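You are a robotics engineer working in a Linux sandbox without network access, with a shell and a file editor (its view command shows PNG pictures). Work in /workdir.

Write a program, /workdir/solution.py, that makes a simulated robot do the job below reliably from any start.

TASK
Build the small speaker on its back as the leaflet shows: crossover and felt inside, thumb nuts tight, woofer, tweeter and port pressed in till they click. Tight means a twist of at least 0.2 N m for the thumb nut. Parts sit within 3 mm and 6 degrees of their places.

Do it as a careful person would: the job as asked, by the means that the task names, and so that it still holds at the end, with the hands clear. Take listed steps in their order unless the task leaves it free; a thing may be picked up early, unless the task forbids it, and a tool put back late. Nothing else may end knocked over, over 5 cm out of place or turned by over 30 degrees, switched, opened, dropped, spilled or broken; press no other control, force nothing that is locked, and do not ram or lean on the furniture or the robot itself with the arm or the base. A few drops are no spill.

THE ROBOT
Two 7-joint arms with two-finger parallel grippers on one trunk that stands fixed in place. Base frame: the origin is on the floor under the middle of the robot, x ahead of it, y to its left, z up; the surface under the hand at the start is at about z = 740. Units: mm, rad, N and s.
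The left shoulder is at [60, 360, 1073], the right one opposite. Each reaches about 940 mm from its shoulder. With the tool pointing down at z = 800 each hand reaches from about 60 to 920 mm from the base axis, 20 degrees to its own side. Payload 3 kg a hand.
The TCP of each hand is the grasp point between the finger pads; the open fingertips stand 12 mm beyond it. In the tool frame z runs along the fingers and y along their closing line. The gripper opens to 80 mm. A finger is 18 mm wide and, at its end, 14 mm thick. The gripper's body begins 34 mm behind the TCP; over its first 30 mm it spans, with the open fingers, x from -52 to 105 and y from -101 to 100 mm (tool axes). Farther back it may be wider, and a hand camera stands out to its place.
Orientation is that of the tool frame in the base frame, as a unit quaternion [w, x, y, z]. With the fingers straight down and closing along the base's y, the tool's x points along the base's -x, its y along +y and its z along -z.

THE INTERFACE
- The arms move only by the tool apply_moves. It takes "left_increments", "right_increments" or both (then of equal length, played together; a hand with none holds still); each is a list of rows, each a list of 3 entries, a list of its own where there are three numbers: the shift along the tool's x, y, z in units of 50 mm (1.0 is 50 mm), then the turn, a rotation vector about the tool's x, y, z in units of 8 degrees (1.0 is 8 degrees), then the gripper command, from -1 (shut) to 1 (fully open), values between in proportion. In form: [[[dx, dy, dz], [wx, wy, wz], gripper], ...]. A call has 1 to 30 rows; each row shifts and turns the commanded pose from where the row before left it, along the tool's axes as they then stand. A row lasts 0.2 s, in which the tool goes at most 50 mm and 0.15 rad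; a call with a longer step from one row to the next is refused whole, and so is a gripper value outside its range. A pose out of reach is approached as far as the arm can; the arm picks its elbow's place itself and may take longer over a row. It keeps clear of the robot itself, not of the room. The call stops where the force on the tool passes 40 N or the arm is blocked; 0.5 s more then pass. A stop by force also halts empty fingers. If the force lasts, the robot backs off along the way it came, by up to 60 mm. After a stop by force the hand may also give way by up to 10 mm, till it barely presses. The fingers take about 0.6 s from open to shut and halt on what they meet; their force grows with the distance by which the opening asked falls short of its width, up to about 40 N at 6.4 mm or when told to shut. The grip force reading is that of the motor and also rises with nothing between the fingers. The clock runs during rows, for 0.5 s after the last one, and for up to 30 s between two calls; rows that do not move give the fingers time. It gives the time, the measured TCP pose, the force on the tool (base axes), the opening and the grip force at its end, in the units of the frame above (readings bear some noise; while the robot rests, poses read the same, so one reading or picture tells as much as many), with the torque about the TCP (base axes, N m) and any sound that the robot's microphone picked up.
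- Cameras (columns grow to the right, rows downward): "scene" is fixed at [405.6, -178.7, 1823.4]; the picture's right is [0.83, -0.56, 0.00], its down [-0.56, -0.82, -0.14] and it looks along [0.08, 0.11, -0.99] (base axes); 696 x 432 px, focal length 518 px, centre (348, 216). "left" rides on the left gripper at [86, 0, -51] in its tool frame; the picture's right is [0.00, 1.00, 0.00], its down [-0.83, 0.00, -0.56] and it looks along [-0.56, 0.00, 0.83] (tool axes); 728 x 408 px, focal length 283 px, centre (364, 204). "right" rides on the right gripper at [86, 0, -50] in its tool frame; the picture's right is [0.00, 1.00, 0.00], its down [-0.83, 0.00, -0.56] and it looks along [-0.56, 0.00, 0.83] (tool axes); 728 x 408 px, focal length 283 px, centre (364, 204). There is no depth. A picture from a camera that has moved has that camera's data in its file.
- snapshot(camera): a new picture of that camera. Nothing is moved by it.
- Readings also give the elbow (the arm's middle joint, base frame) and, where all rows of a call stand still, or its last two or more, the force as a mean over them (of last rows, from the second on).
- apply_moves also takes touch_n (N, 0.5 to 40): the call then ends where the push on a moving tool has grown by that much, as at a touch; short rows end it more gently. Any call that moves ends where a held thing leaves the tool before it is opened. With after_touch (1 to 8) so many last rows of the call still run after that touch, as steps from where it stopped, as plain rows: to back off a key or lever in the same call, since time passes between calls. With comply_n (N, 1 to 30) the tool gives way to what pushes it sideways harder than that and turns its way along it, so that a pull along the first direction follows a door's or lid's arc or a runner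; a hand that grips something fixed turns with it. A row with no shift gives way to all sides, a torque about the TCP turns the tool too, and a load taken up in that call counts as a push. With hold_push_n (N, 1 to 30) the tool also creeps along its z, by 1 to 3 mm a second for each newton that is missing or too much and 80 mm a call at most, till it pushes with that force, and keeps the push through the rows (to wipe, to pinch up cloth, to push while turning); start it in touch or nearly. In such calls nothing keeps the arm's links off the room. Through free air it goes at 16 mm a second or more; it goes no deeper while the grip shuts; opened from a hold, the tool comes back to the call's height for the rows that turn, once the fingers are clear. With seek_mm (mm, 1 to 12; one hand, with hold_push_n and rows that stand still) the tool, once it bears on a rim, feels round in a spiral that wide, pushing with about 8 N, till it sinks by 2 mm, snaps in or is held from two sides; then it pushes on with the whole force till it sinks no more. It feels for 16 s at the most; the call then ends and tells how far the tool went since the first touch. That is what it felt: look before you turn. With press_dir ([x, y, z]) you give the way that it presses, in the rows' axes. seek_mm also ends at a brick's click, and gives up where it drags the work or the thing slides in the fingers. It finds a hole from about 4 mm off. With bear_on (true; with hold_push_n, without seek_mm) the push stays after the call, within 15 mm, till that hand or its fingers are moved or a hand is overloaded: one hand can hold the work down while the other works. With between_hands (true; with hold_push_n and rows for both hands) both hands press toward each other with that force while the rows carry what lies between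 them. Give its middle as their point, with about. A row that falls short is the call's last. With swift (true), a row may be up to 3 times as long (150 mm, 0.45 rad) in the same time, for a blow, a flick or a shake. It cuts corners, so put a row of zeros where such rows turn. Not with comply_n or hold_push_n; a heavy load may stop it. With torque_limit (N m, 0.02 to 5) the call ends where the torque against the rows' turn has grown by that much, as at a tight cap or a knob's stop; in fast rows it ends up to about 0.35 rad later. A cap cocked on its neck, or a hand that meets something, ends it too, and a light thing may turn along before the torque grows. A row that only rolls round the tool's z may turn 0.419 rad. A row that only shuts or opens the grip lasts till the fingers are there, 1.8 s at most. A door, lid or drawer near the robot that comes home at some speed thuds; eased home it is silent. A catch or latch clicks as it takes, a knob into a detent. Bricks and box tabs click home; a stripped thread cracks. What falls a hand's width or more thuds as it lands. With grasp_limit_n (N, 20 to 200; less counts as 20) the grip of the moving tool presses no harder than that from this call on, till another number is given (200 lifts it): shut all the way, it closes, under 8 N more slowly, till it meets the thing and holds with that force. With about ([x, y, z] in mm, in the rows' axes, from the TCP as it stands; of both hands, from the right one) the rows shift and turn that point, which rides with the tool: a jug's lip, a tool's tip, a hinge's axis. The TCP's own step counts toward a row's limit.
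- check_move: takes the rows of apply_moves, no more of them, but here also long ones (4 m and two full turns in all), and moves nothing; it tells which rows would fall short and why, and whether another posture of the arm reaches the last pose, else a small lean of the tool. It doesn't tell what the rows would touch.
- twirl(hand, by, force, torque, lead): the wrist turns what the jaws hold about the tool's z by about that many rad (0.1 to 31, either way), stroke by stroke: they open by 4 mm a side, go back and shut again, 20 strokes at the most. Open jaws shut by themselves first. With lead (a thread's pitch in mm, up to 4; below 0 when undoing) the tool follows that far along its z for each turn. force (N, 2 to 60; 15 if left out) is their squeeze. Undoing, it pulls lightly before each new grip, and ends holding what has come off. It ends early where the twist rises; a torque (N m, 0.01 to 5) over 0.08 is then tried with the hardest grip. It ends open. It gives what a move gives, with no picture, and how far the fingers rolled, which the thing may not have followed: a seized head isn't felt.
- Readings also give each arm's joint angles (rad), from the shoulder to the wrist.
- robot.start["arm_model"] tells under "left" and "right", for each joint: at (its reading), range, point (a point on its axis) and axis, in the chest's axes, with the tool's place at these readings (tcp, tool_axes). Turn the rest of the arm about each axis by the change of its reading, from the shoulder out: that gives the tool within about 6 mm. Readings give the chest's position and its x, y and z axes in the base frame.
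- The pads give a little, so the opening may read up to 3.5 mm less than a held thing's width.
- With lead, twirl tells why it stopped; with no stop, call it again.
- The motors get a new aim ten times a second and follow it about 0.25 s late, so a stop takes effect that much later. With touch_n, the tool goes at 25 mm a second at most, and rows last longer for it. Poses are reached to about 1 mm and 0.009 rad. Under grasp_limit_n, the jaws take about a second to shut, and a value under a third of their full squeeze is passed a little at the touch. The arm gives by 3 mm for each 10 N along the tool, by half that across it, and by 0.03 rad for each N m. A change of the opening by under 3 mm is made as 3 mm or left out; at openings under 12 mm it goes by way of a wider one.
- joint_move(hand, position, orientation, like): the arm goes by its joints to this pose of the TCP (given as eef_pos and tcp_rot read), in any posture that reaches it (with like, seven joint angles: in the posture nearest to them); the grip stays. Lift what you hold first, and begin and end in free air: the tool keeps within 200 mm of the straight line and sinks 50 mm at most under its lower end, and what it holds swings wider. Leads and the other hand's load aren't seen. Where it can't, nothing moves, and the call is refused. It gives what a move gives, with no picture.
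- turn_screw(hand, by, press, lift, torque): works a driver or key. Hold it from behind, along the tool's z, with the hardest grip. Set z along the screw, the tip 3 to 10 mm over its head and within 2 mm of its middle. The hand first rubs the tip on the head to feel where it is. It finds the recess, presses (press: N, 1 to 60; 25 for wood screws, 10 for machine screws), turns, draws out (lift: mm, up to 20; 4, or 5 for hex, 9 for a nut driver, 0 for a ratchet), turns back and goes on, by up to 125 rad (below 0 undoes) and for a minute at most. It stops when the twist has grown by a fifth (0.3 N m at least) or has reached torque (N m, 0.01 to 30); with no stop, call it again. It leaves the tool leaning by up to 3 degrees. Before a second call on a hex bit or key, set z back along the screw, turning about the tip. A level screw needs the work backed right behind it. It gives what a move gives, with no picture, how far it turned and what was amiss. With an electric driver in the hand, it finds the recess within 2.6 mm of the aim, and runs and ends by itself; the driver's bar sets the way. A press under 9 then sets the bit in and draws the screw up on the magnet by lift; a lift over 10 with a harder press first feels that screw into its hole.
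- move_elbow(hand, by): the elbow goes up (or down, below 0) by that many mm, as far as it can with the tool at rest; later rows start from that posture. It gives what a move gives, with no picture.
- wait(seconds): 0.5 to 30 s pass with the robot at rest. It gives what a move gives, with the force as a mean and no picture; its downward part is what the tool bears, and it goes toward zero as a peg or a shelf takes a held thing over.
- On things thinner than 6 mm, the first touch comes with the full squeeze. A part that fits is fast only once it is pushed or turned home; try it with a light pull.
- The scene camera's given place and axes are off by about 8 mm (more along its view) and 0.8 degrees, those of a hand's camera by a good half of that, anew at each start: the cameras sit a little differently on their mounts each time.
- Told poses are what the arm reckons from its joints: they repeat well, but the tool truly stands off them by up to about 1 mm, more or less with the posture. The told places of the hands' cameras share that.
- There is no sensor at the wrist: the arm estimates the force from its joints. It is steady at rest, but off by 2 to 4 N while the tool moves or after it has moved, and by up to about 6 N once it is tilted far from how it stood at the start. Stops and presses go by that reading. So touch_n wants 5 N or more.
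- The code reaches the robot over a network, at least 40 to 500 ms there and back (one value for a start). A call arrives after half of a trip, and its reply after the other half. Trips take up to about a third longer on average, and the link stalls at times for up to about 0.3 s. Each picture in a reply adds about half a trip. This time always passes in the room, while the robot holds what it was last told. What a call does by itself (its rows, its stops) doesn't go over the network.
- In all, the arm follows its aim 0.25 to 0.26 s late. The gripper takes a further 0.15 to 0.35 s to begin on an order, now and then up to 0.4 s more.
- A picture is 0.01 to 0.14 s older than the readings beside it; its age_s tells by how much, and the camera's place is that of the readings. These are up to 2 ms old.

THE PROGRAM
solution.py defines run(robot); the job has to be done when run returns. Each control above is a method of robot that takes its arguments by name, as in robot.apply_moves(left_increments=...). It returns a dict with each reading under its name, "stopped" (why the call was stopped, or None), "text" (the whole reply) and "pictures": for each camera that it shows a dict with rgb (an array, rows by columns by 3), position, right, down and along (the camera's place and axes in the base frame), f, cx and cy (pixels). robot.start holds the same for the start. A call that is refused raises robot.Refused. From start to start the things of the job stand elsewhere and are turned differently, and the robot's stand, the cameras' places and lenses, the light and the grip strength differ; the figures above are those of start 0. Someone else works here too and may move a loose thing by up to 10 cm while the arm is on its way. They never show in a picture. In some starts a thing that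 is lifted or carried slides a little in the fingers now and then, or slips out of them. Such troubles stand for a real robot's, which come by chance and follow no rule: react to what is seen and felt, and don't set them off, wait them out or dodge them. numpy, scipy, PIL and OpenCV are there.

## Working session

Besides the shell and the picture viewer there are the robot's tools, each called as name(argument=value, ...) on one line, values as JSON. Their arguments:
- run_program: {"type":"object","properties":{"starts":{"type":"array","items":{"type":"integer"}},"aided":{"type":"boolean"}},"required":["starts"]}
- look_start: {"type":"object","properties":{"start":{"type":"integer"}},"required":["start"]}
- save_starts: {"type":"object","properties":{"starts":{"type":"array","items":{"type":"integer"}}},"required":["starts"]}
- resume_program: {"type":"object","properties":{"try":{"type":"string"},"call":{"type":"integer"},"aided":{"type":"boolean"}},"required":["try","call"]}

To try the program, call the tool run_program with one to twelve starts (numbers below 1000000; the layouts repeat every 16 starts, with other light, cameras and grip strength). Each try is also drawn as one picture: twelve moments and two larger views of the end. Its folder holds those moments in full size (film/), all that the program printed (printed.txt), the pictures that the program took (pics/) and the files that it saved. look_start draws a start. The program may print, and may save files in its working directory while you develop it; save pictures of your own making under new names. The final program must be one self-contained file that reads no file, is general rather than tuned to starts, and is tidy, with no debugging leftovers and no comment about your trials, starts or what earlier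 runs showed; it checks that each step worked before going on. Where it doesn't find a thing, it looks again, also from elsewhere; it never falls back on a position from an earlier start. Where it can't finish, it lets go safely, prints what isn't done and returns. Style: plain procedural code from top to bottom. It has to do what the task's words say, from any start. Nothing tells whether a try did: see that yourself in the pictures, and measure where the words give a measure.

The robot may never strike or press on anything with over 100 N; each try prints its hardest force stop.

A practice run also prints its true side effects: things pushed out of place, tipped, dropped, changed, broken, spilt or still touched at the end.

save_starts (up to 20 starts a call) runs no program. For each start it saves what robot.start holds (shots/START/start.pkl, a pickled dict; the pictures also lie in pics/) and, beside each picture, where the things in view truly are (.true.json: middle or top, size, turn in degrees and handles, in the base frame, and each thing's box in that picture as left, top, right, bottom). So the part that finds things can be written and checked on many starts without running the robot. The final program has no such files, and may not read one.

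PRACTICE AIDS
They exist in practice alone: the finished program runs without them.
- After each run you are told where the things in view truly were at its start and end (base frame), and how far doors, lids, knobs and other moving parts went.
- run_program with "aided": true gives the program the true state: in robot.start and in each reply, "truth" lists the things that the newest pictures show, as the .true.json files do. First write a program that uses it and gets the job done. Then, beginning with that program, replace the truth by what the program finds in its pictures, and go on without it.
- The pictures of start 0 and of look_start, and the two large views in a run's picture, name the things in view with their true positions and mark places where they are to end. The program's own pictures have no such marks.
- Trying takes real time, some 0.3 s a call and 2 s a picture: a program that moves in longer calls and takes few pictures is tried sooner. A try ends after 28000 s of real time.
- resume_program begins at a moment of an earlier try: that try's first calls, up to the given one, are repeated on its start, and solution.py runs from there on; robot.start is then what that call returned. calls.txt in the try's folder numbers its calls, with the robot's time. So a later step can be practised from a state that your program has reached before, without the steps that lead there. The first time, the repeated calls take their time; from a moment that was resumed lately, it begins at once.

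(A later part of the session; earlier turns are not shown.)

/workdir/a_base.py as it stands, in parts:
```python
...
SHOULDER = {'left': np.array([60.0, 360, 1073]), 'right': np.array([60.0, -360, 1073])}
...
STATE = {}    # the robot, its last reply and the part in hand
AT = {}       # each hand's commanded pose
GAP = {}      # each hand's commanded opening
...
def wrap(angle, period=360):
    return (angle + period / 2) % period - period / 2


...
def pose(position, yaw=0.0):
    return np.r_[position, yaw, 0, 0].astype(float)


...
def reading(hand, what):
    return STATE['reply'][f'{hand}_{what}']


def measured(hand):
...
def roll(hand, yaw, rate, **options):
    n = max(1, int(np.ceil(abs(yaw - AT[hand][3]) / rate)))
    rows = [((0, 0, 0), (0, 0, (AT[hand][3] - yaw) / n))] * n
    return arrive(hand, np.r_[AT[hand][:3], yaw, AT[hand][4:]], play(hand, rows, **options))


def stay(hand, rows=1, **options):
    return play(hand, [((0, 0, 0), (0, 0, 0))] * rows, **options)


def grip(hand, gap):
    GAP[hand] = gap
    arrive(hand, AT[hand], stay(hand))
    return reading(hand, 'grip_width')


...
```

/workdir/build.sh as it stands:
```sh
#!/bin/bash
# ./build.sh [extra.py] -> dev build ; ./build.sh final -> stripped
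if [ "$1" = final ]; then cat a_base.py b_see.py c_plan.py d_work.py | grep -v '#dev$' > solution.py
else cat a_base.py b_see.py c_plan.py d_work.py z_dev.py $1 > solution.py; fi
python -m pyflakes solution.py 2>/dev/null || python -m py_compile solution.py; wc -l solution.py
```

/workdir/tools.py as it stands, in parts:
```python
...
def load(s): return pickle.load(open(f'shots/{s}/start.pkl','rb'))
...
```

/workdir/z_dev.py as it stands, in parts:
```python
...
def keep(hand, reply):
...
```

```bash
cd /workdir && awk '$1>=412 && $1<=520' runs/022_start46/log.txt | cut -c1-200 | head -40; awk '$1>=228 && $1<=450' runs/022_start46/trace.txt | sed -e 's/elb.*\] \(None\|stopped\)/ \1/' | cut -c1-175 | awk 'NR<14 || NR>42' | head -120
```

```text
 412.0 stroke 2357 None [-0.02, -0.06, -0.07] [-3.8, 0.1, -2.7] 
 421.0 stroke 2395 stopped in row 9 (right hand): the torque grew by the amount asked; the commanded pose is now the measured one [-0.06, -0.24, 0.12] [-0.5, 0.9, -1.3] 
 426.7    EXTRA right ["right joints allow a turn about the tool's z of: [2.967, -3.491]", 'stopped in row 5 (right hand): the held thing left the tool; the commanded pose is now the measured one']
 426.7 stroke 2419 stopped in row 5 (right hand): the held thing left the tool; the commanded pose is now the measured one [0.03, -0.03, 0.0] [1.1, 0.4, -2.7] 
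 437.9 stroke 2553 None [0.05, -0.11, 0.03] [1.3, 0.3, -2.7] 
 443.9 TROUBLE thumb nut 1 the fingers missed the nut 
 454.4    pic 26 left [ 400.  130. 1040.    0.    0.    0.]
 457.7    pic 27 left [ 720.  130. 1040.    0.    0.    0.]
 464.2    pic 28 right [ 410. -320. 1040.    0.    0.    0.]
 467.2    pic 29 right [ 400.  -60. 1040.    0.    0.    0.]
 470.6    pic 30 right [ 720.  -60. 1040.    0.    0.    0.]
 473.0    pic 31 right [ 720. -320. 1040.    0.    0.    0.]
 473.0 stock cabinet [ 620.  -192.   818.  -101.7] 0.8088925
 473.0 stock woofer [624.  42. 740.   0.] 0.90 [-4.  2.  0.  0.] tilt 0
 473.0 stock port [426. -44. 740.   0.] 0.85 [-2.  0.  0.  0.] tilt 0
 473.0 stock tweeter [716.  30. 740.   0.] 0.80 [-2.  1.  0. -0.] tilt 0
 473.0 stock nut [ 438. -202.  740.    0.] 0.88 [0. 0. 0. 0.] tilt 0
 473.0 stock nut [480. -62. 740.   0.] 0.87 [-1.  2.  0.  0.] tilt 0
 473.0 stock nut [ 504. -284.  740.    0.] 0.82 [1. 1. 0. 0.] tilt 0
 473.0 STEP thumb nut 1
 484.8 hover right [ 438.  -202.   754.5   25.     0.     0. ] err [ 0.4 -1.3 -0.8  0.1  0.2  0. ] elbow [101.2, -315.0, 1394.1]
 490.2    pic 32 right [ 438.  -202.   784.5   25.     0.     0. ]
 490.2 find nut [ 437.2 -202.6  740.     0. ] from guess [-0.8 -0.6  0.   0. ] score 0.74 match 0.77 err [-0.8 -0.6  0.   0. ] tilt 0
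 495.1 picked nut right [ 437.2 -202.6  754.5   25.     0.     0. ] err [ 0.5 -1.   0.1  0.2  0.2  0. ] width 22.6 [-1.1, 1.0, -2.4]
 495.1    pic 33 right [ 437.2 -202.6  754.5   25.     0.     0. ]
 495.1 in hand nut [ 437.5 -203.5  740.     0. ] match 0.63 err [-0.5 -0.5  0.   0. ] tilt 0
 501.6 hover right [ 623.5 -211.7  990.   100.     0.     0. ] err [ 0.3 -0.5 -0.4 -0.   0.2 -0.1] elbow [210.9, -375.1, 1361.9]
 501.6    pic 34 right [ 623.5 -211.7  990.   100.     0.     0. ]
 501.6 in hand nut [ 623.4 -212.   975.2   75. ] match 0.80 err [-0.6 -0.   0.2  0. ] tilt 1
 501.6   offset [  0.4  -0.1 -14.7 -25. ] [ 0.   0.1 -0.  -0. ]
 501.6 find baffle [ 621.8 -192.8  818.   -99.1] from guess [ 1.8 -0.8  0.   2.6] score 0.78 match 0.65 err [-2.2 -0.8  0.  -0.1] tilt 0
 505.3 hover right [ 696.3 -252.7  847.7  100.     0.     0. ] err [ 0.3 -0.6 -1.2  0.4  0.  -0.2] elbow [294.0, -404.9, 1296.9]
 507.4    pic 35 right [ 696.3 -252.7  866.7  100.     0.     0. ]
 507.4 in hand nut [ 696.  -252.3  851.9   75. ] match 0.78 err [-1.  -0.3 -0.1  0. ] tilt 1
 507.4   offset [  0.4  -0.1 -14.7 -25. ] [ 0.1  0.  -0.  -0. ]
 507.4 find baffle [ 621.5 -192.7  818.   -99.4] from guess [-0.3  0.1  0.  -0.3] score 0.48 match 0.66 err [-2.5 -0.7  0.  -0.4] tilt 0
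 510.5 set in 847.6578419819915 7.542158018008536 [0.0, -0.1, -2.1] 
 228.8 right 1 {} [ 743.3 -259.7  867.2   99.7    0.1    0.1] F [-0.4, 2.4, 0.1] T [-0.21, -0.16, -0.04] w 22.6 38.9  None ["right joints allow a turn about the tool's z of: [
 230.4 right 5 {'touch_n': 6} [ 742.8 -260.1  854.    99.7    0.    -0. ] F [0.4, 0.1, -1.2] T [0.04, 0.03, 0.06] w 22.6 38.8  stopped in row 5 (right hand): the force on the 
 235.9 right 3 {'hold_push_n': 8, 'seek_mm': 4} [ 745.7 -260.7  847.8   99.7   -0.3    0.1] F [-0.7, 0.2, -1.2] T [0.04, -0.03, 0.12] w 22.6 39.0  stopped in row 3 (right hand
 237.2 right 1 {} [ 745.7 -260.7  847.8   99.5   -0.3    0.1] F [-0.6, 0.3, -1.5] T [0.04, -0.01, 0.11] w 22.6 20.4  None ["right joints allow a turn about the tool's z of: [4
 239.7 right 9 {'torque_limit': 0.35} [ 746.2 -261.7  847.5  263.9   -0.2    0. ] F [2.0, 0.3, -2.3] T [-0.01, -0.09, 0.07] w 22.6 21.1  None ["right joints allow a turn about
 241.0 right 1 {} [ 745.2 -261.2  847.6  -96.6   -0.2    0. ] F [-1.0, 1.7, -1.8] T [-0.09, -0.11, 0.15] w 35.9 0.0  None ["right joints allow a turn about the tool's z of: [0
 243.4 right 9 {} [ 745.3 -260.3  848.1 -259.6   -0.5   -0. ] F [0.0, 0.4, -2.7] T [0.05, -0.06, -0.04] w 35.9 0.0  None ["right joints allow a turn about the tool's z of: [4.
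 244.3 right 1 {} [ 742.7 -258.1  846.4   99.9   -0.2   -0.3] F [-0.2, 0.5, -3.1] T [0.03, -0.02, 0.03] w 35.9 0.1  None ["right joints allow a turn about the tool's z of: [4.
 246.2 right 1 {} [ 743.1 -258.3  846.7   99.9   -0.1   -0.2] F [3.5, 0.6, -2.4] T [-0.03, 0.12, 0.06] w 24.2 22.9  None ["right joints allow a turn about the tool's z of: [4.
 248.7 right 9 {'torque_limit': 0.35} [ 742.3 -258.1  846.4  263.2   -0.1   -0.1] F [-2.6, 0.4, -1.5] T [-0.06, -0.16, 0.1] w 24.2 23.2  None ["right joints allow a turn about
 250.0 right 1 {} [ 743.  -257.2  847.5  -96.3    0.1   -0.1] F [-1.3, 2.1, -1.5] T [-0.18, -0.13, 0.01] w 35.9 0.1  None ["right joints allow a turn about the tool's z of: [0
 252.6 right 9 {} [ 743.  -258.1  847.  -259.7   -0.     0.2] F [-0.2, -0.1, -2.4] T [0.09, -0.1, -0.08] w 35.9 0.0  None ["right joints allow a turn about the tool's z of: [4
 253.4 right 1 {} [ 743.1 -257.6  847.   100.    -0.1    0.1] F [0.2, -0.5, -2.5] T [0.1, -0.08, -0.06] w 35.9 0.1  None ["right joints allow a turn about the tool's z of: [4.
 307.3 right 1 {} [ 742.8 -257.1  843.1   99.8    0.2   -0.3] F [-0.3, 1.7, -1.8] T [-0.15, -0.08, 0.03] w 35.9 0.1  None ["right joints allow a turn about the tool's z of: [4
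 309.4 right 1 {} [ 743.  -257.2  843.2   99.8    0.2   -0.3] F [-0.9, 1.7, -1.6] T [-0.17, -0.1, 0.04] w 24.2 23.0  None ["right joints allow a turn about the tool's z of: [4
 312.3 right 9 {'torque_limit': 0.35} [ 744.  -258.3  842.8  263.4    0.     0. ] F [2.4, 0.7, -3.1] T [-0.22, -0.07, -0.03] w 22.6 23.3  None ["right joints allow a turn abou
 313.6 right 1 {} [ 742.9 -257.5  843.1  -96.6    0.     0. ] F [-0.4, 1.2, -3.0] T [-0.1, -0.16, 0.01] w 35.9 0.0  None ["right joints allow a turn about the tool's z of: [0.
 316.1 right 9 {} [ 742.8 -257.4  843.5 -259.6    0.2   -0.3] F [-2.1, 1.6, -3.0] T [-0.16, -0.3, 0.07] w 35.9 0.0  None ["right joints allow a turn about the tool's z of: [4.
 316.9 right 1 {} [ 743.  -257.7  843.5   99.9    0.3   -0.2] F [-1.8, 1.8, -2.8] T [-0.17, -0.26, 0.03] w 35.9 0.1  None ["right joints allow a turn about the tool's z of: [4
 318.2 right 1 {} [ 743.  -257.8  842.4   99.9    0.2   -0.1] F [-0.9, 1.3, -2.4] T [-0.09, -0.17, 0.03] w 24.2 26.9  None ["right joints allow a turn about the tool's z of: [
 324.9 right 40 {'torque_limit': 0.22} [ 742.9 -257.6  842.2  -47.6    0.2    0.1] F [0.9, -0.6, -3.2] T [-0.09, -0.09, -0.02] w 24.2 26.8  None ["right joints allow a turn ab
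 328.2 right 40 {'torque_limit': 0.22} [ 742.8 -257.5  842.3  263.7    0.     0. ] F [-1.8, 2.9, -2.2] T [-0.1, -0.1, -0.03] w 24.2 26.8  None ["right joints allow a turn abou
 330.3 right 1 {} [ 742.8 -257.5  842.8  -96.3    0.     0. ] F [0.0, 1.7, -2.9] T [-0.07, 0.01, 0.05] w 36.3 0.1  None ["right joints allow a turn about the tool's z of: [0.6
 332.7 right 9 {} [ 742.8 -257.5  842.9 -259.6   -0.2   -0.1] F [-1.3, 2.0, -3.2] T [-0.12, -0.1, -0.09] w 36.3 0.0  None ["right joints allow a turn about the tool's z of: [4
 333.6 right 1 {} [ 742.8 -257.2  842.9  100.    -0.2   -0. ] F [-1.5, 2.0, -2.6] T [-0.15, -0.12, -0.07] w 36.3 0.0  None ["right joints allow a turn about the tool's z of: [
 335.8 right 1 {} [ 742.8 -257.5  841.8  100.    -0.2   -0. ] F [-0.9, 2.1, -2.9] T [-0.15, -0.08, -0.06] w 23.8 22.3  None ["right joints allow a turn about the tool's z of: 
 340.6 right 40 {'torque_limit': 0.22} [ 741.8 -257.1  841.8   39.    -0.1   -0. ] F [-0.5, 0.9, -2.8] T [-0.02, 0.0, 0.08] w 23.8 23.3  stopped in row 13 (right hand): the to
 341.5 right 1 {} [ 741.8 -257.1  841.8   39.2   -0.1   -0. ] F [0.2, 0.9, -2.8] T [0.02, -0.01, 0.07] w 23.8 22.9  None ["right joints allow a turn about the tool's z of: [2.
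 342.4 right 1 {} [ 741.8 -257.1  841.8   39.2   -0.2   -0.2] F [0.1, 0.7, -2.7] T [0.03, 0.0, 0.09] w 23.8 22.4  None ["right joints allow a turn about the tool's z of: [2.96
 343.2 right 1 {} [ 741.8 -257.1  841.8   39.2   -0.1   -0. ] F [0.6, 0.8, -2.8] T [0.01, -0.01, 0.06] w 23.8 22.5  None ["right joints allow a turn about the tool's z of: [2.
 344.1 right 1 {} [ 741.8 -257.1  841.8   39.2   -0.1   -0. ] F [-0.3, 0.7, -2.4] T [0.04, -0.02, 0.06] w 23.8 22.7  None ["right joints allow a turn about the tool's z of: [2
 350.4 right 28 {'torque_limit': 0.22} [ 742.2 -257.8  841.7  -96.3   -0.2   -0.1] F [2.0, 0.5, -1.2] T [0.02, -0.07, -0.14] w 23.8 22.4  None ["right joints allow a turn abou
 351.7 right 1 {} [ 741.8 -257.6  841.5  -96.3   -0.2   -0.1] F [-0.5, 0.8, -3.7] T [-0.03, -0.02, -0.14] w 35.9 0.1  None ["right joints allow a turn about the tool's z of: [
 354.9 right 9 {} [ 742.1 -257.   841.7 -260.2   -0.2   -0.1] F [-0.5, 2.0, -2.7] T [-0.16, -0.19, -0.04] w 35.9 0.0  None ["right joints allow a turn about the tool's z of: [
 356.5 right 1 {} [ 742.9 -257.2  841.7   99.8   -0.2   -0.1] F [-0.1, 1.5, -2.8] T [-0.08, -0.07, -0.03] w 35.9 0.2  None ["right joints allow a turn about the tool's z of: [
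 357.8 right 1 {} [ 742.9 -257.1  841.8  100.3   -0.2   -0. ] F [0.9, 2.0, -3.0] T [-0.1, -0.09, -0.02] w 22.6 19.2  None ["right joints allow a turn about the tool's z of: [4
 363.4 right 40 {'torque_limit': 0.22} [ 743.9 -258.8  841.7    2.4   -0.2   -0. ] F [0.7, 0.2, -2.6] T [-0.14, -0.01, 0.02] w 22.6 19.1  stopped in row 21 (right hand): the t
 364.3 right 1 {} [ 743.8 -258.8  841.7    2.5   -0.2   -0. ] F [1.5, 0.6, -2.6] T [-0.15, 0.1, 0.06] w 22.6 19.2  None ["right joints allow a turn about the tool's z of: [2.4
 365.1 right 1 {} [ 743.8 -258.8  841.7    2.5   -0.2   -0. ] F [1.2, 0.7, -2.6] T [-0.07, 0.1, 0.05] w 22.6 18.8  None ["right joints allow a turn about the tool's z of: [2.4
 366.0 right 1 {} [ 743.8 -258.9  841.7    2.6   -0.2   -0. ] F [-0.4, 0.9, -1.6] T [-0.15, 0.09, 0.09] w 22.6 18.7  None ["right joints allow a turn about the tool's z of: [2
 366.9 right 1 {} [ 743.8 -258.8  841.7    2.6   -0.2   -0. ] F [1.6, 0.8, -2.6] T [-0.08, 0.03, 0.05] w 22.6 19.4  None ["right joints allow a turn about the tool's z of: [2.
 368.7 right 20 {'torque_limit': 0.22} [ 743.8 -259.7  841.7  -18.9   -0.1    0. ] F [1.0, 2.3, -2.8] T [-0.34, -0.05, 0.11] w 23.0 19.2  stopped in row 6 (right hand): the to
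 369.5 right 1 {} [ 743.7 -259.8  841.7  -18.8   -0.2    0. ] F [-0.4, 2.1, -2.8] T [-0.33, -0.13, 0.16] w 22.6 22.9  None ["right joints allow a turn about the tool's z of: [
 370.4 right 1 {} [ 743.6 -260.   841.7  -18.8   -0.2    0. ] F [-2.8, 1.4, -0.9] T [-0.32, -0.01, 0.06] w 22.6 23.1  None ["right joints allow a turn about the tool's z of: [
 371.2 right 1 {} [ 743.6 -260.   841.7  -18.8   -0.2    0. ] F [-1.4, 1.4, -2.0] T [-0.4, 0.09, 0.13] w 22.6 22.9  None ["right joints allow a turn about the tool's z of: [1.
 372.1 right 1 {} [ 743.6 -260.   841.7  -18.8   -0.2    0. ] F [0.4, 1.5, -2.8] T [-0.45, 0.1, 0.16] w 22.6 22.1  None ["right joints allow a turn about the tool's z of: [1.9
 373.1 right 16 {'torque_limit': 0.22} [ 743.7 -260.1  841.7  -19.3   -0.2    0. ] F [-2.0, 0.5, -1.3] T [-0.02, -0.16, -0.1] w 22.6 22.5  stopped in row 2 (right hand): the t
 374.0 right 1 {} [ 743.7 -260.1  841.7  -19.1   -0.2    0. ] F [-2.4, 0.4, -1.1] T [0.0, -0.24, -0.01] w 22.6 22.8  None ["right joints allow a turn about the tool's z of: [1
 374.9 right 1 {} [ 743.6 -260.1  841.7  -19.    -0.2    0. ] F [-0.5, 0.5, -2.2] T [-0.14, -0.07, -0.01] w 22.6 21.8  None ["right joints allow a turn about the tool's z of: 
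 375.7 right 1 {} [ 743.6 -260.2  841.7  -19.    -0.2    0. ] F [-0.2, 0.6, -2.4] T [-0.13, -0.29, 0.11] w 22.6 22.0  None ["right joints allow a turn about the tool's z of: [
 376.6 right 1 {} [ 743.6 -260.2  841.7  -19.    -0.2    0. ] F [-1.9, 0.3, -1.7] T [0.0, -0.27, 0.04] w 22.6 22.5  None ["right joints allow a turn about the tool's z of: [1.
 377.6 right 16 {'torque_limit': 0.22} [ 743.6 -260.3  841.5  -20.4   -0.2    0. ] F [-1.3, 1.4, -1.8] T [-0.05, -0.17, -0.09] w 22.6 22.4  stopped in row 2 (right hand): the 
 378.4 right 1 {} [ 743.6 -260.3  841.5  -20.3   -0.2    0. ] F [-0.6, 1.1, -2.4] T [-0.07, -0.05, -0.05] w 22.6 22.6  None ["right joints allow a turn about the tool's z of: 
 379.3 right 1 {} [ 743.6 -260.4  841.5  -20.1   -0.2    0. ] F [0.2, 1.9, -2.5] T [-0.06, -0.24, 0.09] w 22.6 22.4  None ["right joints allow a turn about the tool's z of: [1
 380.2 right 1 {} [ 743.6 -260.4  841.5  -20.1   -0.2    0. ] F [0.4, 1.5, -2.5] T [-0.02, -0.22, 0.13] w 22.6 22.7  None ["right joints allow a turn about the tool's z of: [1
 381.0 right 1 {} [ 743.6 -260.4  841.5  -20.1   -0.2    0. ] F [-2.0, 0.7, -1.9] T [0.1, -0.21, 0.04] w 22.6 22.4  None ["right joints allow a turn about the tool's z of: [1.
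 382.0 right 16 {'torque_limit': 0.22} [ 743.6 -260.6  841.5  -20.8   -0.2    0. ] F [-3.2, -0.4, -0.9] T [0.01, -0.23, 0.05] w 22.6 23.1  stopped in row 2 (right hand): the t
 382.9 right 1 {} [ 743.6 -260.6  841.5  -20.8   -0.2    0. ] F [-2.2, -0.2, -1.7] T [-0.01, -0.13, -0.02] w 22.6 22.1  None ["right joints allow a turn about the tool's z of:
 383.7 right 1 {} [ 743.6 -260.6  841.5  -20.8   -0.2    0. ] F [-2.0, -0.2, -1.8] T [0.0, -0.11, -0.01] w 22.6 22.6  None ["right joints allow a turn about the tool's z of: [
 384.6 right 1 {} [ 743.6 -260.7  841.5  -20.8   -0.2    0. ] F [-1.4, -0.1, -2.6] T [0.01, -0.35, 0.13] w 22.6 23.0  None ["right joints allow a turn about the tool's z of: [
 385.5 right 1 {} [ 743.6 -260.7  841.5  -20.8   -0.2    0. ] F [-3.6, -0.7, -0.8] T [0.06, -0.16, -0.05] w 22.6 22.3  None ["right joints allow a turn about the tool's z of: 
 386.5 right 16 {'torque_limit': 0.22} [ 743.8 -260.6  841.6  -22.    -0.2    0. ] F [0.8, 0.4, -1.0] T [-0.14, -0.06, 0.23] w 22.6 22.2  stopped in row 2 (right hand): the to
 387.4 right 1 {} [ 743.7 -260.8  841.6  -22.1   -0.1    0. ] F [1.5, 0.7, -0.9] T [-0.28, 0.19, 0.15] w 22.6 22.2  None ["right joints allow a turn about the tool's z of: [1.
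 388.2 right 1 {} [ 743.7 -260.8  841.6  -22.1   -0.2    0.2] F [-1.9, 0.1, 0.6] T [-0.07, 0.03, 0.13] w 22.6 23.0  None ["right joints allow a turn about the tool's z of: [1.
 389.1 right 1 {} [ 743.7 -260.8  841.6  -22.1   -0.2    0.2] F [2.0, 0.3, -1.0] T [-0.27, 0.19, 0.16] w 22.6 23.2  None ["right joints allow a turn about the tool's z of: [1.
 390.0 right 1 {} [ 743.7 -260.8  841.6  -22.1   -0.2    0.2] F [-2.2, -0.2, 0.7] T [-0.06, -0.01, 0.13] w 22.6 22.2  None ["right joints allow a turn about the tool's z of: [
 390.9 right 15 {'torque_limit': 0.22} [ 743.8 -260.9  841.6  -22.6   -0.2    0. ] F [-0.3, 0.9, -1.1] T [-0.07, -0.24, -0.11] w 22.6 22.6  stopped in row 2 (right hand): the 
 391.8 right 1 {} [ 743.7 -261.   841.6  -22.6   -0.2    0. ] F [-0.8, 0.7, -0.7] T [-0.14, 0.02, -0.17] w 22.6 22.5  None ["right joints allow a turn about the tool's z of: [
 392.7 right 1 {} [ 743.7 -261.1  841.6  -22.6   -0.2    0. ] F [-2.7, 0.3, 0.3] T [-0.06, -0.01, -0.2] w 22.6 22.5  None ["right joints allow a turn about the tool's z of: [1
 393.5 right 1 {} [ 743.6 -261.4  841.5  -22.6   -0.2    0. ] F [-0.1, 0.5, -1.2] T [-0.09, -0.23, -0.07] w 22.6 21.8  None ["right joints allow a turn about the tool's z of: 
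 394.4 right 1 {} [ 743.6 -261.4  841.5  -22.5   -0.2    0. ] F [-3.4, -0.2, 0.4] T [0.02, -0.21, -0.14] w 22.6 22.5  None ["right joints allow a turn about the tool's z of: [
 395.3 right 15 {'torque_limit': 0.22} [ 743.6 -261.4  841.5  -22.6   -0.2    0. ] F [-1.1, 1.3, -2.2] T [-0.16, -0.31, 0.04] w 22.6 22.0  stopped in row 2 (right hand): the t
 396.2 right 1 {} [ 743.5 -261.6  841.5  -22.7   -0.2    0. ] F [-1.0, 1.7, -2.2] T [-0.26, -0.07, -0.03] w 22.6 21.9  None ["right joints allow a turn about the tool's z of: 
 397.0 right 1 {} [ 743.5 -261.6  841.5  -22.7   -0.2    0. ] F [-4.4, 1.2, -0.7] T [-0.03, -0.26, -0.03] w 22.6 22.9  None ["right joints allow a turn about the tool's z of: 
 397.9 right 1 {} [ 743.5 -261.6  841.5  -22.7   -0.2   -0.1] F [-3.3, 1.1, -1.7] T [-0.09, -0.32, -0.02] w 22.6 21.9  None ["right joints allow a turn about the tool's z of: 
 398.8 right 1 {} [ 743.6 -261.7  841.5  -22.7   -0.2    0. ] F [-3.9, 0.8, -0.7] T [-0.1, -0.1, -0.09] w 22.6 22.6  None ["right joints allow a turn about the tool's z of: [1
 399.7 right 15 {'torque_limit': 0.22} [ 743.5 -261.7  841.5  -22.8   -0.2    0. ] F [-0.1, 0.9, -2.5] T [-0.16, -0.22, 0.1] w 22.6 22.5  stopped in row 2 (right hand): the to
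 400.6 right 1 {} [ 743.4 -261.8  841.5  -22.8   -0.2    0. ] F [-3.8, 0.5, -1.8] T [0.09, -0.4, 0.11] w 22.6 22.5  None ["right joints allow a turn about the tool's z of: [1.
 401.4 right 1 {} [ 743.4 -261.9  841.5  -22.8   -0.2    0. ] F [-1.8, 0.4, -2.6] T [-0.07, -0.13, 0.1] w 22.6 22.1  None ["right joints allow a turn about the tool's z of: [1
 402.2 right 1 {} [ 743.4 -261.9  841.5  -22.8   -0.2    0. ] F [-2.1, 0.1, -2.7] T [0.02, -0.4, 0.17] w 22.6 22.6  None ["right joints allow a turn about the tool's z of: [1.
 403.1 right 1 {} [ 743.4 -261.9  841.5  -22.8   -0.2    0. ] F [-4.1, -0.1, -1.3] T [0.03, -0.16, 0.07] w 22.6 22.8  None ["right joints allow a turn about the tool's z of: [
 404.1 right 15 {'torque_limit': 0.22} [ 743.3 -262.2  841.6  -23.5   -0.3    0.1] F [-2.8, 0.1, -1.4] T [0.11, -0.28, 0.1] w 22.6 22.2  stopped in row 2 (right hand): the tor
 405.0 right 1 {} [ 743.2 -262.4  841.6  -23.7   -0.3    0.1] F [-3.1, -0.2, -1.7] T [0.07, -0.27, 0.06] w 22.6 22.9  None ["right joints allow a turn about the tool's z of: [
 405.9 right 1 {} [ 743.2 -262.4  841.6  -23.7   -0.3    0.1] F [-2.9, -0.4, -1.8] T [0.08, -0.3, 0.11] w 22.6 22.3  None ["right joints allow a turn about the tool's z of: [1
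 406.7 right 1 {} [ 743.2 -262.4  841.6  -23.7   -0.3    0.1] F [-0.1, -0.5, -2.5] T [0.0, -0.28, 0.15] w 22.6 22.7  None ["right joints allow a turn about the tool's z of: [1
 407.6 right 1 {} [ 743.3 -262.4  841.6  -23.7   -0.3    0.1] F [-1.5, -0.5, -2.2] T [-0.11, -0.01, 0.11] w 22.6 23.0  None ["right joints allow a turn about the tool's z of: 
 412.0 right 15 {'torque_limit': 0.22} [ 742.5 -262.6  841.6  -96.8   -0.4    0.1] F [-3.8, 0.1, -2.7] T [-0.02, -0.06, -0.07] w 24.2 24.4  None ["right joints allow a turn ab
 413.7 right 1 {} [ 742.6 -262.6  841.6  -96.9   -0.3    0.2] F [-0.5, 0.7, -3.0] T [0.01, -0.07, -0.11] w 36.3 0.1  None ["right joints allow a turn about the tool's z of: [0
 416.2 right 9 {} [ 743.8 -262.1  841.3 -259.9   -0.2    0.1] F [0.4, 1.3, -1.4] T [-0.06, -0.02, 0.03] w 36.3 0.1  None ["right joints allow a turn about the tool's z of: [4.
 417.0 right 1 {} [ 743.  -257.3  841.2   99.7   -0.1   -0.2] F [-1.0, 0.2, -1.3] T [0.12, -0.24, 0.02] w 36.3 0.1  None ["right joints allow a turn about the tool's z of: [4.
 418.1 right 1 {} [ 743.8 -257.3  841.6   99.8   -0.1   -0.2] F [-0.4, 1.2, -0.6] T [0.0, -0.37, 0.03] w 24.2 26.2  None ["right joints allow a turn about the tool's z of: [4.
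 421.0 right 40 {'torque_limit': 0.22} [ 743.6 -257.2  841.5   61.6    0.2    0.1] F [-0.5, 0.9, -1.3] T [-0.06, -0.24, 0.12] w 23.0 23.1  stopped in row 9 (right hand): the t
 421.9 right 1 {} [ 743.6 -257.2  841.5   61.7    0.2    0.1] F [-2.0, 1.2, -0.6] T [-0.06, -0.26, 0.12] w 23.0 22.9  None ["right joints allow a turn about the tool's z of: [
 422.7 right 1 {} [ 743.6 -257.2  841.5   61.7    0.2    0.1] F [-1.1, 1.3, -1.7] T [0.03, -0.21, 0.05] w 23.0 22.5  None ["right joints allow a turn about the tool's z of: [3
 423.6 right 1 {} [ 743.6 -257.2  841.5   61.7    0.2    0.1] F [-0.9, 1.5, -1.8] T [-0.05, -0.25, 0.01] w 23.0 22.8  None ["right joints allow a turn about the tool's z of: [
 424.5 right 1 {} [ 743.7 -257.2  841.6   61.7    0.2    0.1] F [-1.7, 1.6, -1.5] T [-0.12, -0.34, 0.17] w 23.0 23.1  None ["right joints allow a turn about the tool's z of: [
 426.7 right 32 {'torque_limit': 0.22} [ 744.3 -257.6  842.1   37.8    0.5    0.2] F [1.1, 0.4, -2.7] T [0.03, -0.03, 0.0] w 8.6 0.1  stopped in row 5 (right hand): the held t
 427.5 right 1 {} [ 744.2 -257.6  842.    37.9    0.4    0.1] F [0.2, 0.2, -2.4] T [0.14, -0.03, 0.04] w 18.7 0.1  None ["right joints allow a turn about the tool's z of: [2.9
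 428.4 right 1 {} [ 744.3 -257.6  842.    37.9    0.4    0.1] F [0.2, 0.0, -2.4] T [0.16, -0.05, 0.04] w 18.7 0.1  None ["right joints allow a turn about the tool's z of: [2.9
 429.3 right 1 {} [ 744.3 -257.6  842.    37.9    0.4    0.1] F [0.2, 0.2, -2.4] T [0.13, -0.03, 0.05] w 18.7 0.1  None ["right joints allow a turn about the tool's z of: [2.9
 430.2 right 1 {} [ 744.3 -257.6  842.    37.9    0.4    0.1] F [0.1, 0.2, -2.4] T [0.14, -0.05, 0.04] w 18.7 0.1  None ["right joints allow a turn about the tool's z of: [2.9
 437.9 right 27 {'torque_limit': 0.22} [ 744.7 -258.   842.2  -96.3    0.6    0.2] F [1.3, 0.3, -2.7] T [0.05, -0.11, 0.03] w 18.7 0.0  None ["right joints allow a turn about 
 439.1 right 1 {} [ 745.4 -258.8  842.8  -96.3    0.7    0.2] F [3.9, -1.1, -2.5] T [-0.01, -0.01, 0.05] w 35.9 0.1  None ["right joints allow a turn about the tool's z of: [0
 441.8 right 9 {} [ 744.8 -257.5  841.8 -259.6    0.5    0.2] F [-0.7, 0.2, -1.2] T [-0.05, -0.18, 0.03] w 36.3 0.1  None ["right joints allow a turn about the tool's z of: [4
 442.6 right 1 {} [ 743.2 -257.9  841.9  100.2    0.    -0. ] F [1.1, 0.0, 0.3] T [-0.05, 0.03, 0.01] w 36.3 0.1  None ["right joints allow a turn about the tool's z of: [4.01
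 443.9 right 1 {} [ 743.1 -257.3  841.1  100.2    0.    -0. ] F [-0.4, 1.1, -1.3] T [0.02, -0.01, -0.02] w 19.1 0.0  None ["right joints allow a turn about the tool's z of: [4
 445.1 right 1 {} [ 743.2 -257.3  841.2  100.2    0.    -0. ] F [-0.5, 1.1, -1.2] T [0.01, -0.02, -0.03] w 31.2 0.0  None ["right joints allow a turn about the tool's z of: [4
 446.4 right 3 {} [ 742.6 -257.7  899.6  100.2   -0.2   -0. ] F [-0.8, 1.4, -4.3] T [-0.14, -0.11, -0.01] w 31.2 0.0  None ["right joints allow a turn about the tool's z of: [
```

```bash
cd /workdir && grep -n "" runs/022_start46/calls.txt | awk -F'[ :]+' 'NR<4 || (NR>130 && NR<160)' | cut -c1-160; grep -l twirl runs/*/calls.txt; grep -h "twirl\|fingers rolled" runs/01[5-9]*/printed.txt | cut -c1-300 | head
```

```text
1:1 1.2 s apply_moves
2:2 2.1 s apply_moves
3:3 4.2 s apply_moves
131:131 287.1 s apply_moves
132:132 287.9 s apply_moves
133:133 289.6 s apply_moves
134:134 293.7 s apply_moves
135:135 295.7 s apply_moves
136:136 298.2 s apply_moves
137:137 299.0 s apply_moves
138:138 300.3 s apply_moves
139:139 302.8 s apply_moves
140:140 304.0 s apply_moves
141:141 306.5 s apply_moves
142:142 307.3 s apply_moves
143:143 309.4 s apply_moves
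144:144 312.3 s apply_moves
145:145 313.6 s apply_moves
146:146 316.1 s apply_moves
147:147 316.9 s apply_moves
148:148 318.2 s apply_moves
149:149 324.9 s apply_moves
150:150 328.2 s apply_moves
151:151 330.3 s apply_moves
152:152 332.7 s apply_moves
153:153 333.6 s apply_moves
154:154 335.8 s apply_moves
155:155 340.6 s apply_moves
156:156 341.5 s apply_moves
157:157 342.4 s apply_moves
158:158 343.2 s apply_moves
159:159 344.1 s apply_moves
runs/016_start14/calls.txt
runs/017_start14/calls.txt
runs/018_start14/calls.txt
runs/019_start14/calls.txt
twirl [ 581.7 -257.4  844.4   -0.3   -0.    -0.2] F [-0.5, -0.7, -0.9] T [0.07, -0.03, 0.12] w 35.9 0.1 t 133.8 None ['fingers rolled: 6.283', 'strokes: 4']
twirl [ 580.5 -257.3  843.1   -0.5   -0.8   -0.5] F [-0.7, -1.2, -1.5] T [0.06, 0.03, 0.21] w 35.9 0.0 t 163.4 None ['fingers rolled: 6.283', 'strokes: 4']
twirl [ 579.6 -258.1  842.7   -0.7   -1.2   -1.1] F [-1.2, -0.4, -1.1] T [0.06, 0.08, -0.03] w 35.9 0.1 t 193.1 None ['fingers rolled: 6.283', 'strokes: 4']
twirl [ 574.5 -259.3  841.8 -131.3   -1.4   -0.3] F [-1.2, -0.9, -1.1] T [0.08, -0.09, 0.1] w 35.9 0.0 t 257.9 None ['fingers rolled: 17.977', 'strokes: 7']
fingers rolled: 17.977
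```

```bash
cd /workdir && cat > e3.py <<'EOF'

def tr(reply=None):
    r = reply or STATE['reply']; T = r.get('truth') or []
    n = [t for t in T if t['name'] == 'thumb nut' and t['foot_top_z'][0] > 800]; b = [t for t in T if t['name'] == 'baffle board']
    if not n or not b: return 'no truth'
    return 'nut %s foot %s yaw %s | baffle %s yaw %s | rel %s' % (n[0]['centre'][:2], n[0]['foot_top_z'][0], n[0]['yaw'], b[0]['centre'][:2], b[0]['yaw'], wrap(n[0]['yaw'] - b[0]['yaw']))
def show(tag, pic=False):
    r = STATE['reply']
    s = tr(STATE['robot'].snapshot(camera='right')) if pic else tr()
    print('%6.1f' % r['clock'], tag, measured('right'), 'F', r['right_force'], 'T', r['right_wrist_torque'], 'w', r['right_grip_width'], r['right_finger_force'], (r['stopped'] or '')[:40], s, file=open('log.txt', 'a'))
def run(robot):
    STATE.update(robot=robot, reply=robot.start, held=None)
    for hand in SHOULDER:
        AT[hand], GAP[hand] = measured(hand), 80
    AT['right'] = pose([742.9, -257.4, 841.7], 100); GAP['right'] = 36
    show('start', True)
    grip('right', 0); show('grip')
    roll('right', -80, 10); show('roll'); show('roll', True)
    grip('right', 36); roll('right', 100, 24); grip('right', 0); show('grip', True)
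    for i in range(34):
        roll('right', AT['right'][3] - 5, 5); t = [reading('right', 'wrist_torque')[2]]
        for k in range(3):
            stay('right'); t.append(reading('right', 'wrist_torque')[2])
        show('step %s mean %.2f' % (t, np.mean(t)), i % 2 == 0 or i > 14)
        T = [t for t in STATE['reply'].get('truth') or [] if t['name'] == 'baffle board']
        if T and T[0]['yaw'] < -108: break
    grip('right', 36); show('open', True)
EOF
./build.sh e3.py
```

```text
1158 solution.py
```

resume_program(try="022_start46", call=153, aided=true)

```text
start 46: the program ran to its end; ended at 463 s after 158 calls; force stops 0; side effects: none; picture: runs/023_start46/film.png
truly, at the start (base frame, mm): speaker cabinet middle [668.0, -210.0, 789.0], turned -90.0 degrees; crossover board middle [655.0, -67.0, 754.0], turned -95.0 degrees; felt block middle [757.0, -62.0, 753.0], turned -71.0 degrees; baffle board middle [690.0, -405.0, 766.0], turned -80.0 degrees; woofer middle [628.0, 40.0, 759.0], turned 59.0 degrees; tweeter middle [718.0, 29.0, 752.0], turned 140.0 degrees; port tube middle [428.0, -44.0, 758.0], turned 75.0 degrees; thumb nut middle [503.0, -285.0, 747.0], turned 118.0 degrees; thumb nut middle [481.0, -64.0, 747.0], turned 119.0 degrees; thumb nut middle [448.0, -419.0, 747.0], turned 108.0 degrees; thumb nut middle [438.0, -202.0, 747.0], turned 89.0 degrees; short glass valve middle [641.0, 205.0, 788.0], turned -90.0 degrees; metal valve middle [703.0, 145.0, 779.0], turned -90.0 degrees; transformer module middle [703.0, 205.0, 775.0], turned -90.0 degrees; tall glass valve middle [765.0, 205.0, 802.0], turned -90.0 degrees; lamp lens middle [572.0, 134.0, 754.0], turned -90.0 degrees
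truly, at the end (base frame, mm): speaker cabinet middle [690.0, -183.0, 789.0], turned -113.0 degrees; crossover board middle [726.0, -197.0, 770.0], turned -113.0 degrees; felt block middle [641.0, -161.0, 765.0], turned -113.0 degrees; baffle board middle [683.0, -180.0, 822.0], turned -113.0 degrees; woofer middle [628.0, 40.0, 759.0], turned 59.0 degrees; tweeter middle [718.0, 29.0, 752.0], turned 140.0 degrees; port tube middle [428.0, -44.0, 758.0], turned 75.0 degrees; thumb nut middle [503.0, -285.0, 747.0], turned 118.0 degrees; thumb nut middle [481.0, -64.0, 747.0], turned 119.0 degrees; thumb nut middle [742.0, -256.0, 834.0], turned 151.0 degrees; thumb nut middle [438.0, -202.0, 747.0], turned 89.0 degrees; leaflet middle [934.0, -200.0, 873.0], turned -90.0 degrees; baffle rest middle [669.0, -409.0, 751.0], turned -80.0 degrees; control knob middle [572.0, 275.0, 754.0], turned -90.0 degrees; control knob middle [572.0, 228.0, 754.0], turned -90.0 degrees; short glass valve middle [641.0, 205.0, 788.0], turned -90.0 degrees
```

```bash
cd /workdir && cat runs/023_start46/log.txt | sed -e 's/\[ *74[0-9.]* *-25[0-9.]* *84[0-9.]* */[/' | cut -c1-250
```

```text
 333.6 start [100.    -0.2   -0. ] F [-1.5, 2.0, -2.6] T [-0.15, -0.12, -0.07] w 36.3 0.2  nut [743.0, -256.0] foot 828.0 yaw 135.0 | baffle [661.0, -207.0] yaw -92.0 | rel -133.0
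 335.1 grip [100.    -0.2   -0. ] F [-0.9, 0.9, -3.0] T [-0.13, -0.22, -0.01] w 23.8 39.0  nut [743.0, -256.0] foot 828.0 yaw 135.0 | baffle [661.0, -207.0] yaw -92.0 | rel -133.0
 340.1 roll [-79.8    0.2    0. ] F [0.8, 0.3, -2.8] T [-0.12, -0.14, -0.05] w 23.4 38.9  nut [744.0, -258.0] foot 828.0 yaw -46.0 | baffle [662.0, -208.0] yaw -93.0 | rel 47.0
 340.1 roll [-79.8    0.2    0. ] F [0.8, 0.3, -2.8] T [-0.12, -0.14, -0.05] w 23.4 38.9  nut [744.0, -258.0] foot 828.0 yaw -46.0 | baffle [662.0, -208.0] yaw -93.0 | rel 47.0
 346.3 grip [100.1   -0.2   -0. ] F [0.1, 0.3, -2.7] T [-0.06, -0.15, -0.1] w 23.8 39.4  nut [744.0, -259.0] foot 827.0 yaw -46.0 | baffle [662.0, -208.0] yaw -93.0 | rel 47.0
 350.0 step [-0.03, -0.01, -0.02, -0.04] mean -0.03 [95.2   -0.2   -0. ] F [-2.5, -0.8, -1.3] T [-0.03, -0.23, -0.04] w 23.8 38.9  nut [743.0, -259.0] foot 827.0 yaw -51.0 | baffle [662.0, -208.0] yaw -93.0 | rel 42.0
 353.8 step [-0.09, -0.05, -0.06, -0.05] mean -0.06 [90.2   -0.2   -0. ] F [-2.1, 0.2, -2.1] T [-0.07, -0.12, -0.05] w 23.4 39.5  nut [743.0, -259.0] foot 827.0 yaw -56.0 | baffle [662.0, -208.0] yaw -93.0 | rel 37.0
 357.3 step [0.0, 0.0, 0.0, -0.01] mean -0.00 [85.1    0.1   -0.1] F [-0.6, 1.4, -2.4] T [-0.2, -0.28, -0.01] w 23.4 38.7  nut [743.0, -259.0] foot 827.0 yaw -62.0 | baffle [662.0, -208.0] yaw -93.0 | rel 31.0
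 361.0 step [0.04, 0.09, 0.07, 0.06] mean 0.07 [80.3    0.1   -0.1] F [0.4, -0.2, -3.0] T [0.05, -0.18, 0.06] w 23.4 39.4  nut [743.0, -259.0] foot 827.0 yaw -67.0 | baffle [662.0, -208.0] yaw -93.0 | rel 26.0
 364.4 step [0.02, -0.03, 0.0, 0.02] mean 0.00 [75.2   -0.2    0. ] F [0.8, -1.0, -2.9] T [0.02, -0.16, 0.02] w 23.4 38.9  nut [743.0, -259.0] foot 827.0 yaw -72.0 | baffle [662.0, -208.0] yaw -93.0 | rel 21.0
 368.1 step [-0.05, -0.02, -0.01, -0.01] mean -0.02 [70.    -0.2    0. ] F [1.7, -2.5, -2.9] T [0.04, 0.04, -0.01] w 23.4 39.6  nut [743.0, -259.0] foot 827.0 yaw -78.0 | baffle [662.0, -208.0] yaw -93.0 | rel 15.0
 371.6 step [-0.06, -0.06, -0.03, -0.03] mean -0.04 [65.3   -0.1    0.2] F [2.2, -2.0, -2.9] T [0.13, -0.06, -0.03] w 23.4 38.8  nut [743.0, -259.0] foot 827.0 yaw -83.0 | baffle [662.0, -208.0] yaw -93.0 | rel 10.0
 375.3 step [-0.11, -0.11, -0.08, -0.08] mean -0.10 [60.1    0.2   -0. ] F [0.5, -1.9, -2.1] T [-0.11, -0.26, -0.08] w 23.4 38.4  nut [743.0, -259.0] foot 827.0 yaw -88.0 | baffle [662.0, -208.0] yaw -93.0 | rel 5.0
 378.7 step [-0.16, -0.15, -0.16, -0.14] mean -0.15 [55.     0.     0.2] F [1.8, -1.8, -4.1] T [0.01, -0.21, -0.14] w 23.4 38.8  nut [743.0, -259.0] foot 827.0 yaw -94.0 | baffle [662.0, -208.0] yaw -93.0 | rel -1.0
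 382.4 step [-0.03, -0.04, -0.04, -0.04] mean -0.04 [50.1    0.1    0. ] F [2.0, 0.3, -3.8] T [-0.22, -0.04, -0.04] w 22.6 38.8  nut [742.0, -259.0] foot 827.0 yaw -107.0 | baffle [662.0, -208.0] yaw -93.0 | rel -14.0
 385.9 step [0.0, 0.01, 0.01, -0.01] mean 0.00 [45.    -0.     0.1] F [0.9, 0.3, -3.5] T [-0.14, -0.11, -0.01] w 22.6 39.3  nut [743.0, -258.0] foot 827.0 yaw -112.0 | baffle [661.0, -208.0] yaw -93.0 | rel -19.0
 389.6 step [-0.1, -0.12, -0.11, -0.12] mean -0.11 [40.    -0.     0.1] F [-1.2, 1.1, -2.8] T [-0.12, -0.21, -0.12] w 22.6 39.0  nut [743.0, -258.0] foot 827.0 yaw -117.0 | baffle [661.0, -208.0] yaw -93.0 | rel -24.0
 393.0 step [-0.03, -0.04, -0.03, -0.03] mean -0.03 [35.2   -0.     0.1] F [-1.8, 2.3, -3.4] T [-0.23, -0.24, -0.03] w 22.6 38.9  nut [743.0, -258.0] foot 827.0 yaw -122.0 | baffle [661.0, -208.0] yaw -93.0 | rel -29.0
 396.8 step [-0.05, -0.07, -0.05, -0.06] mean -0.06 [30.     0.1    0.1] F [0.1, 1.8, -3.7] T [-0.13, -0.06, -0.06] w 22.6 39.1  nut [743.0, -258.0] foot 827.0 yaw -127.0 | baffle [661.0, -208.0] yaw -93.0 | rel -34.0
 400.2 step [-0.03, -0.05, -0.06, -0.05] mean -0.05 [25.     0.1    0.1] F [0.5, 1.4, -3.0] T [-0.14, 0.04, -0.05] w 22.6 38.9  nut [743.0, -258.0] foot 827.0 yaw -132.0 | baffle [661.0, -208.0] yaw -93.0 | rel -39.0
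 404.0 step [-0.06, -0.07, -0.07, -0.06] mean -0.07 [19.9    0.1    0. ] F [1.9, 0.5, -1.2] T [-0.11, -0.25, -0.06] w 22.6 39.1  nut [742.0, -258.0] foot 827.0 yaw -137.0 | baffle [661.0, -208.0] yaw -93.0 | rel -44.0
 407.6 step [0.01, 0.02, 0.03, 0.03] mean 0.02 [15.1    0.1    0. ] F [-0.9, 0.4, -1.2] T [-0.25, -0.37, 0.03] w 22.6 39.2  nut [742.0, -258.0] foot 827.0 yaw -142.0 | baffle [661.0, -208.0] yaw -93.0 | rel -49.0
 411.3 step [0.08, 0.08, 0.08, 0.09] mean 0.08 [10.1    0.1    0. ] F [-0.3, 0.4, -2.9] T [-0.14, -0.21, 0.09] w 22.6 39.0  nut [742.0, -258.0] foot 827.0 yaw -147.0 | baffle [661.0, -208.0] yaw -93.0 | rel -54.0
 415.1 step [0.13, 0.11, 0.11, 0.12] mean 0.12 [5.2    0.1    0. ] F [1.5, -0.4, -3.2] T [-0.13, 0.02, 0.12] w 22.6 39.0  nut [742.0, -258.0] foot 827.0 yaw -152.0 | baffle [661.0, -208.0] yaw -93.0 | rel -59.0
 418.9 step [0.13, 0.12, 0.07, 0.1] mean 0.11 [0.2    0.1    0. ] F [1.9, -0.3, -1.3] T [-0.12, 0.05, 0.1] w 22.6 38.8  nut [742.0, -258.0] foot 827.0 yaw -157.0 | baffle [661.0, -207.0] yaw -93.0 | rel -64.0
 422.6 step [0.17, 0.13, 0.07, 0.05] mean 0.11 [-4.8    0.1   -0. ] F [-0.1, -0.3, -1.8] T [-0.13, -0.05, 0.05] w 22.6 39.2  nut [742.0, -258.0] foot 827.0 yaw -162.0 | baffle [661.0, -207.0] yaw -93.0 | rel -69.0
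 426.2 step [0.15, 0.07, 0.1, 0.03] mean 0.09 [-10.    -0.    -0.1] F [-4.2, -1.7, -1.1] T [-0.1, -0.13, 0.03] w 22.6 38.9  nut [742.0, -258.0] foot 827.0 yaw -167.0 | baffle [661.0, -207.0] yaw -93.0 | rel -74.0
 430.0 step [0.26, 0.2, 0.15, 0.19] mean 0.20 [-14.8   -0.1   -0.1] F [0.8, -1.0, -3.1] T [-0.04, -0.14, 0.19] w 22.6 38.8  nut [742.0, -257.0] foot 827.0 yaw -172.0 | baffle [661.0, -207.0] yaw -93.0 | rel -79.0
 433.7 step [0.37, 0.23, 0.12, 0.19] mean 0.23 [-19.8   -0.1   -0.1] F [-2.5, 0.3, -1.9] T [0.02, -0.31, 0.19] w 22.6 38.6  nut [742.0, -257.0] foot 827.0 yaw -176.0 | baffle [661.0, -207.0] yaw -93.0 | rel -83.0
 437.6 step [0.43, 0.24, 0.2, 0.27] mean 0.28 [-24.6   -0.1   -0.1] F [-0.7, 0.5, -3.3] T [-0.04, -0.27, 0.27] w 22.6 39.0  nut [742.0, -257.0] foot 827.0 yaw 179.0 | baffle [661.0, -207.0] yaw -93.0 | rel -88.0
 441.2 step [0.52, 0.31, 0.28, 0.31] mean 0.36 [-29.5   -0.3   -0.1] F [-1.7, -1.2, -2.3] T [-0.05, -0.23, 0.31] w 22.6 39.1  nut [742.0, -257.0] foot 827.0 yaw 175.0 | baffle [662.0, -205.0] yaw -94.0 | rel -91.0
 445.1 step [0.43, 0.4, 0.29, 0.3] mean 0.36 [-34.6   -0.1   -0.2] F [-1.9, 0.6, -2.6] T [-0.03, -0.27, 0.3] w 22.6 39.3  nut [742.0, -256.0] foot 827.0 yaw 170.0 | baffle [664.0, -201.0] yaw -96.0 | rel -94.0
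 449.5 step [0.32, 0.26, 0.28, 0.21] mean 0.27 [-39.4   -0.1   -0.3] F [-1.1, 0.7, -2.7] T [-0.2, -0.11, 0.21] w 22.6 39.1  nut [742.0, -256.0] foot 827.0 yaw 167.0 | baffle [666.0, -198.0] yaw -99.0 | rel -94.0
 453.3 step [0.11, 0.12, 0.12, 0.11] mean 0.11 [-44.5   -0.1    0. ] F [-1.6, 1.5, -2.0] T [-0.12, -0.17, 0.11] w 22.6 38.8  nut [742.0, -256.0] foot 827.0 yaw 161.0 | baffle [672.0, -191.0] yaw -103.0 | rel -96.0
 457.0 step [0.2, 0.21, 0.15, 0.24] mean 0.20 [-49.4   -0.1    0. ] F [-3.2, 2.3, -0.9] T [-0.09, -0.26, 0.24] w 22.6 39.4  nut [742.0, -255.0] foot 827.0 yaw 156.0 | baffle [677.0, -185.0] yaw -108.0 | rel -96.0
 460.6 step [0.24, 0.15, 0.2, 0.15] mean 0.19 [-54.5    0.     0. ] F [-0.3, 1.0, -2.1] T [-0.2, -0.04, 0.15] w 22.6 38.6  nut [742.0, -255.0] foot 827.0 yaw 151.0 | baffle [684.0, -180.0] yaw -113.0 | rel -96.0
 462.9 open [-54.9    0.     0. ] F [-0.5, 1.2, -2.1] T [-0.12, -0.09, 0.02] w 35.9 0.1  nut [742.0, -256.0] foot 827.0 yaw 151.0 | baffle [683.0, -180.0] yaw -113.0 | rel -96.0
```

```bash
cd /workdir && cat > tmp/q1.py <<'EOF'
import pickle
K=pickle.load(open('runs/022_start46/keep.pkl','rb'))['keep']
for i in (22,23,24,25):
    print(i,K[i]['at'],[(t['name'][:6],t['centre'],t['yaw']) for t in K[i]['truth'] if t['name'] in('thumb nut','baffle board')])
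EOF
python tmp/q1.py; ls runs/023_start46/pics | head -60 | tr '\n' ' '; cat runs/023_start46/pics/*right.json | head -c 600
```

```text
22 [ 448.  -416.   784.5  -10.     0.     0. ] [('baffle', [662.0, -210.0, 822.0], -90.0), ('thumb ', [503.0, -285.0, 747.0], 118.0), ('thumb ', [481.0, -64.0, 747.0], 119.0), ('thumb ', [448.0, -419.0, 747.0], 108.0), ('thumb ', [438.0, -202.0, 747.0], 89.0)]
23 [ 447.33242959 -418.90476644  754.5         -10.00000016    0.
    0.        ] [('baffle', [662.0, -210.0, 822.0], -90.0), ('thumb ', [503.0, -285.0, 747.0], 118.0), ('thumb ', [481.0, -64.0, 747.0], 119.0), ('thumb ', [448.0, -419.0, 747.0], 101.0), ('thumb ', [438.0, -202.0, 747.0], 89.0)]
24 [ 665.69844057 -230.22146835  990.          100.            0.
    0.        ] [('baffle', [662.0, -210.0, 822.0], -90.0), ('thumb ', [503.0, -285.0, 747.0], 118.0), ('thumb ', [481.0, -64.0, 747.0], 119.0), ('thumb ', [665.0, -229.0, 982.0], -149.0), ('thumb ', [438.0, -202.0, 747.0], 89.0)]
25 [ 744.36478994 -259.22090718  867.40931898  100.            0.
    0.        ] [('baffle', [662.0, -210.0, 822.0], -90.0), ('thumb ', [503.0, -285.0, 747.0], 118.0), ('thumb ', [481.0, -64.0, 747.0], 119.0), ('thumb ', [743.0, -258.0, 859.0], -149.0), ('thumb ', [438.0, -202.0, 747.0], 89.0)]
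188_right.json 188_right.png 191_right.json 191_right.png 196_right.json 196_right.png 201_right.json 201_right.png 210_right.json 210_right.png 219_right.json 219_right.png 229_right.json 229_right.png 238_right.json 238_right.png 248_right.json 248_right.png 257_right.json 257_right.png 266_right.json 266_right.png 271_right.json 271_right.png 277_right.json 277_right.png 282_right.json 282_right.png 287_right.json 287_right.png 292_right.json 292_right.png 297_right.json 297_right.png 302_right.json 302_right.png 308_right.json 308_right.png 313_right.json 313_right.png 318_right.json 318_right.png 323_right.json 323_right.png 328_right.json 328_right.png 334_right.json 334_right.png 339_right.json 339_right.png 344_right.json 344_right.png 349_right.json 349_right.png 351_right.json 351_right.png {"position": [757.3, -342.2, 893.6], "right": [-0.9851, -0.1724, 0.0036], "down": [-0.1404, 0.8147, 0.5627], "along": [-0.0998, 0.5538, -0.8267], "f": 283.1, "cx": 364.0, "cy": 204.0, "age_s": 0.041}{"position": [727.6, -172.2, 893.4], "right": [0.9843, 0.1765, 0.0005], "down": [0.1458, -0.8142, 0.562], "along": [0.0996, -0.5531, -0.8272], "f": 283.1, "cx": 364.0, "cy": 204.0, "age_s": 0.029}{"position": [757.9, -342.0, 892.8], "right": [-0.9845, -0.1755, 0.0018], "down": [-0.1442, 0.8146, 0.5618], "along": [-0.1, 0.5528, -0.8273], "f": 283.1, "cx": 364.0, "cy": 204.0, "age_s": 0.045}{"positio
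```

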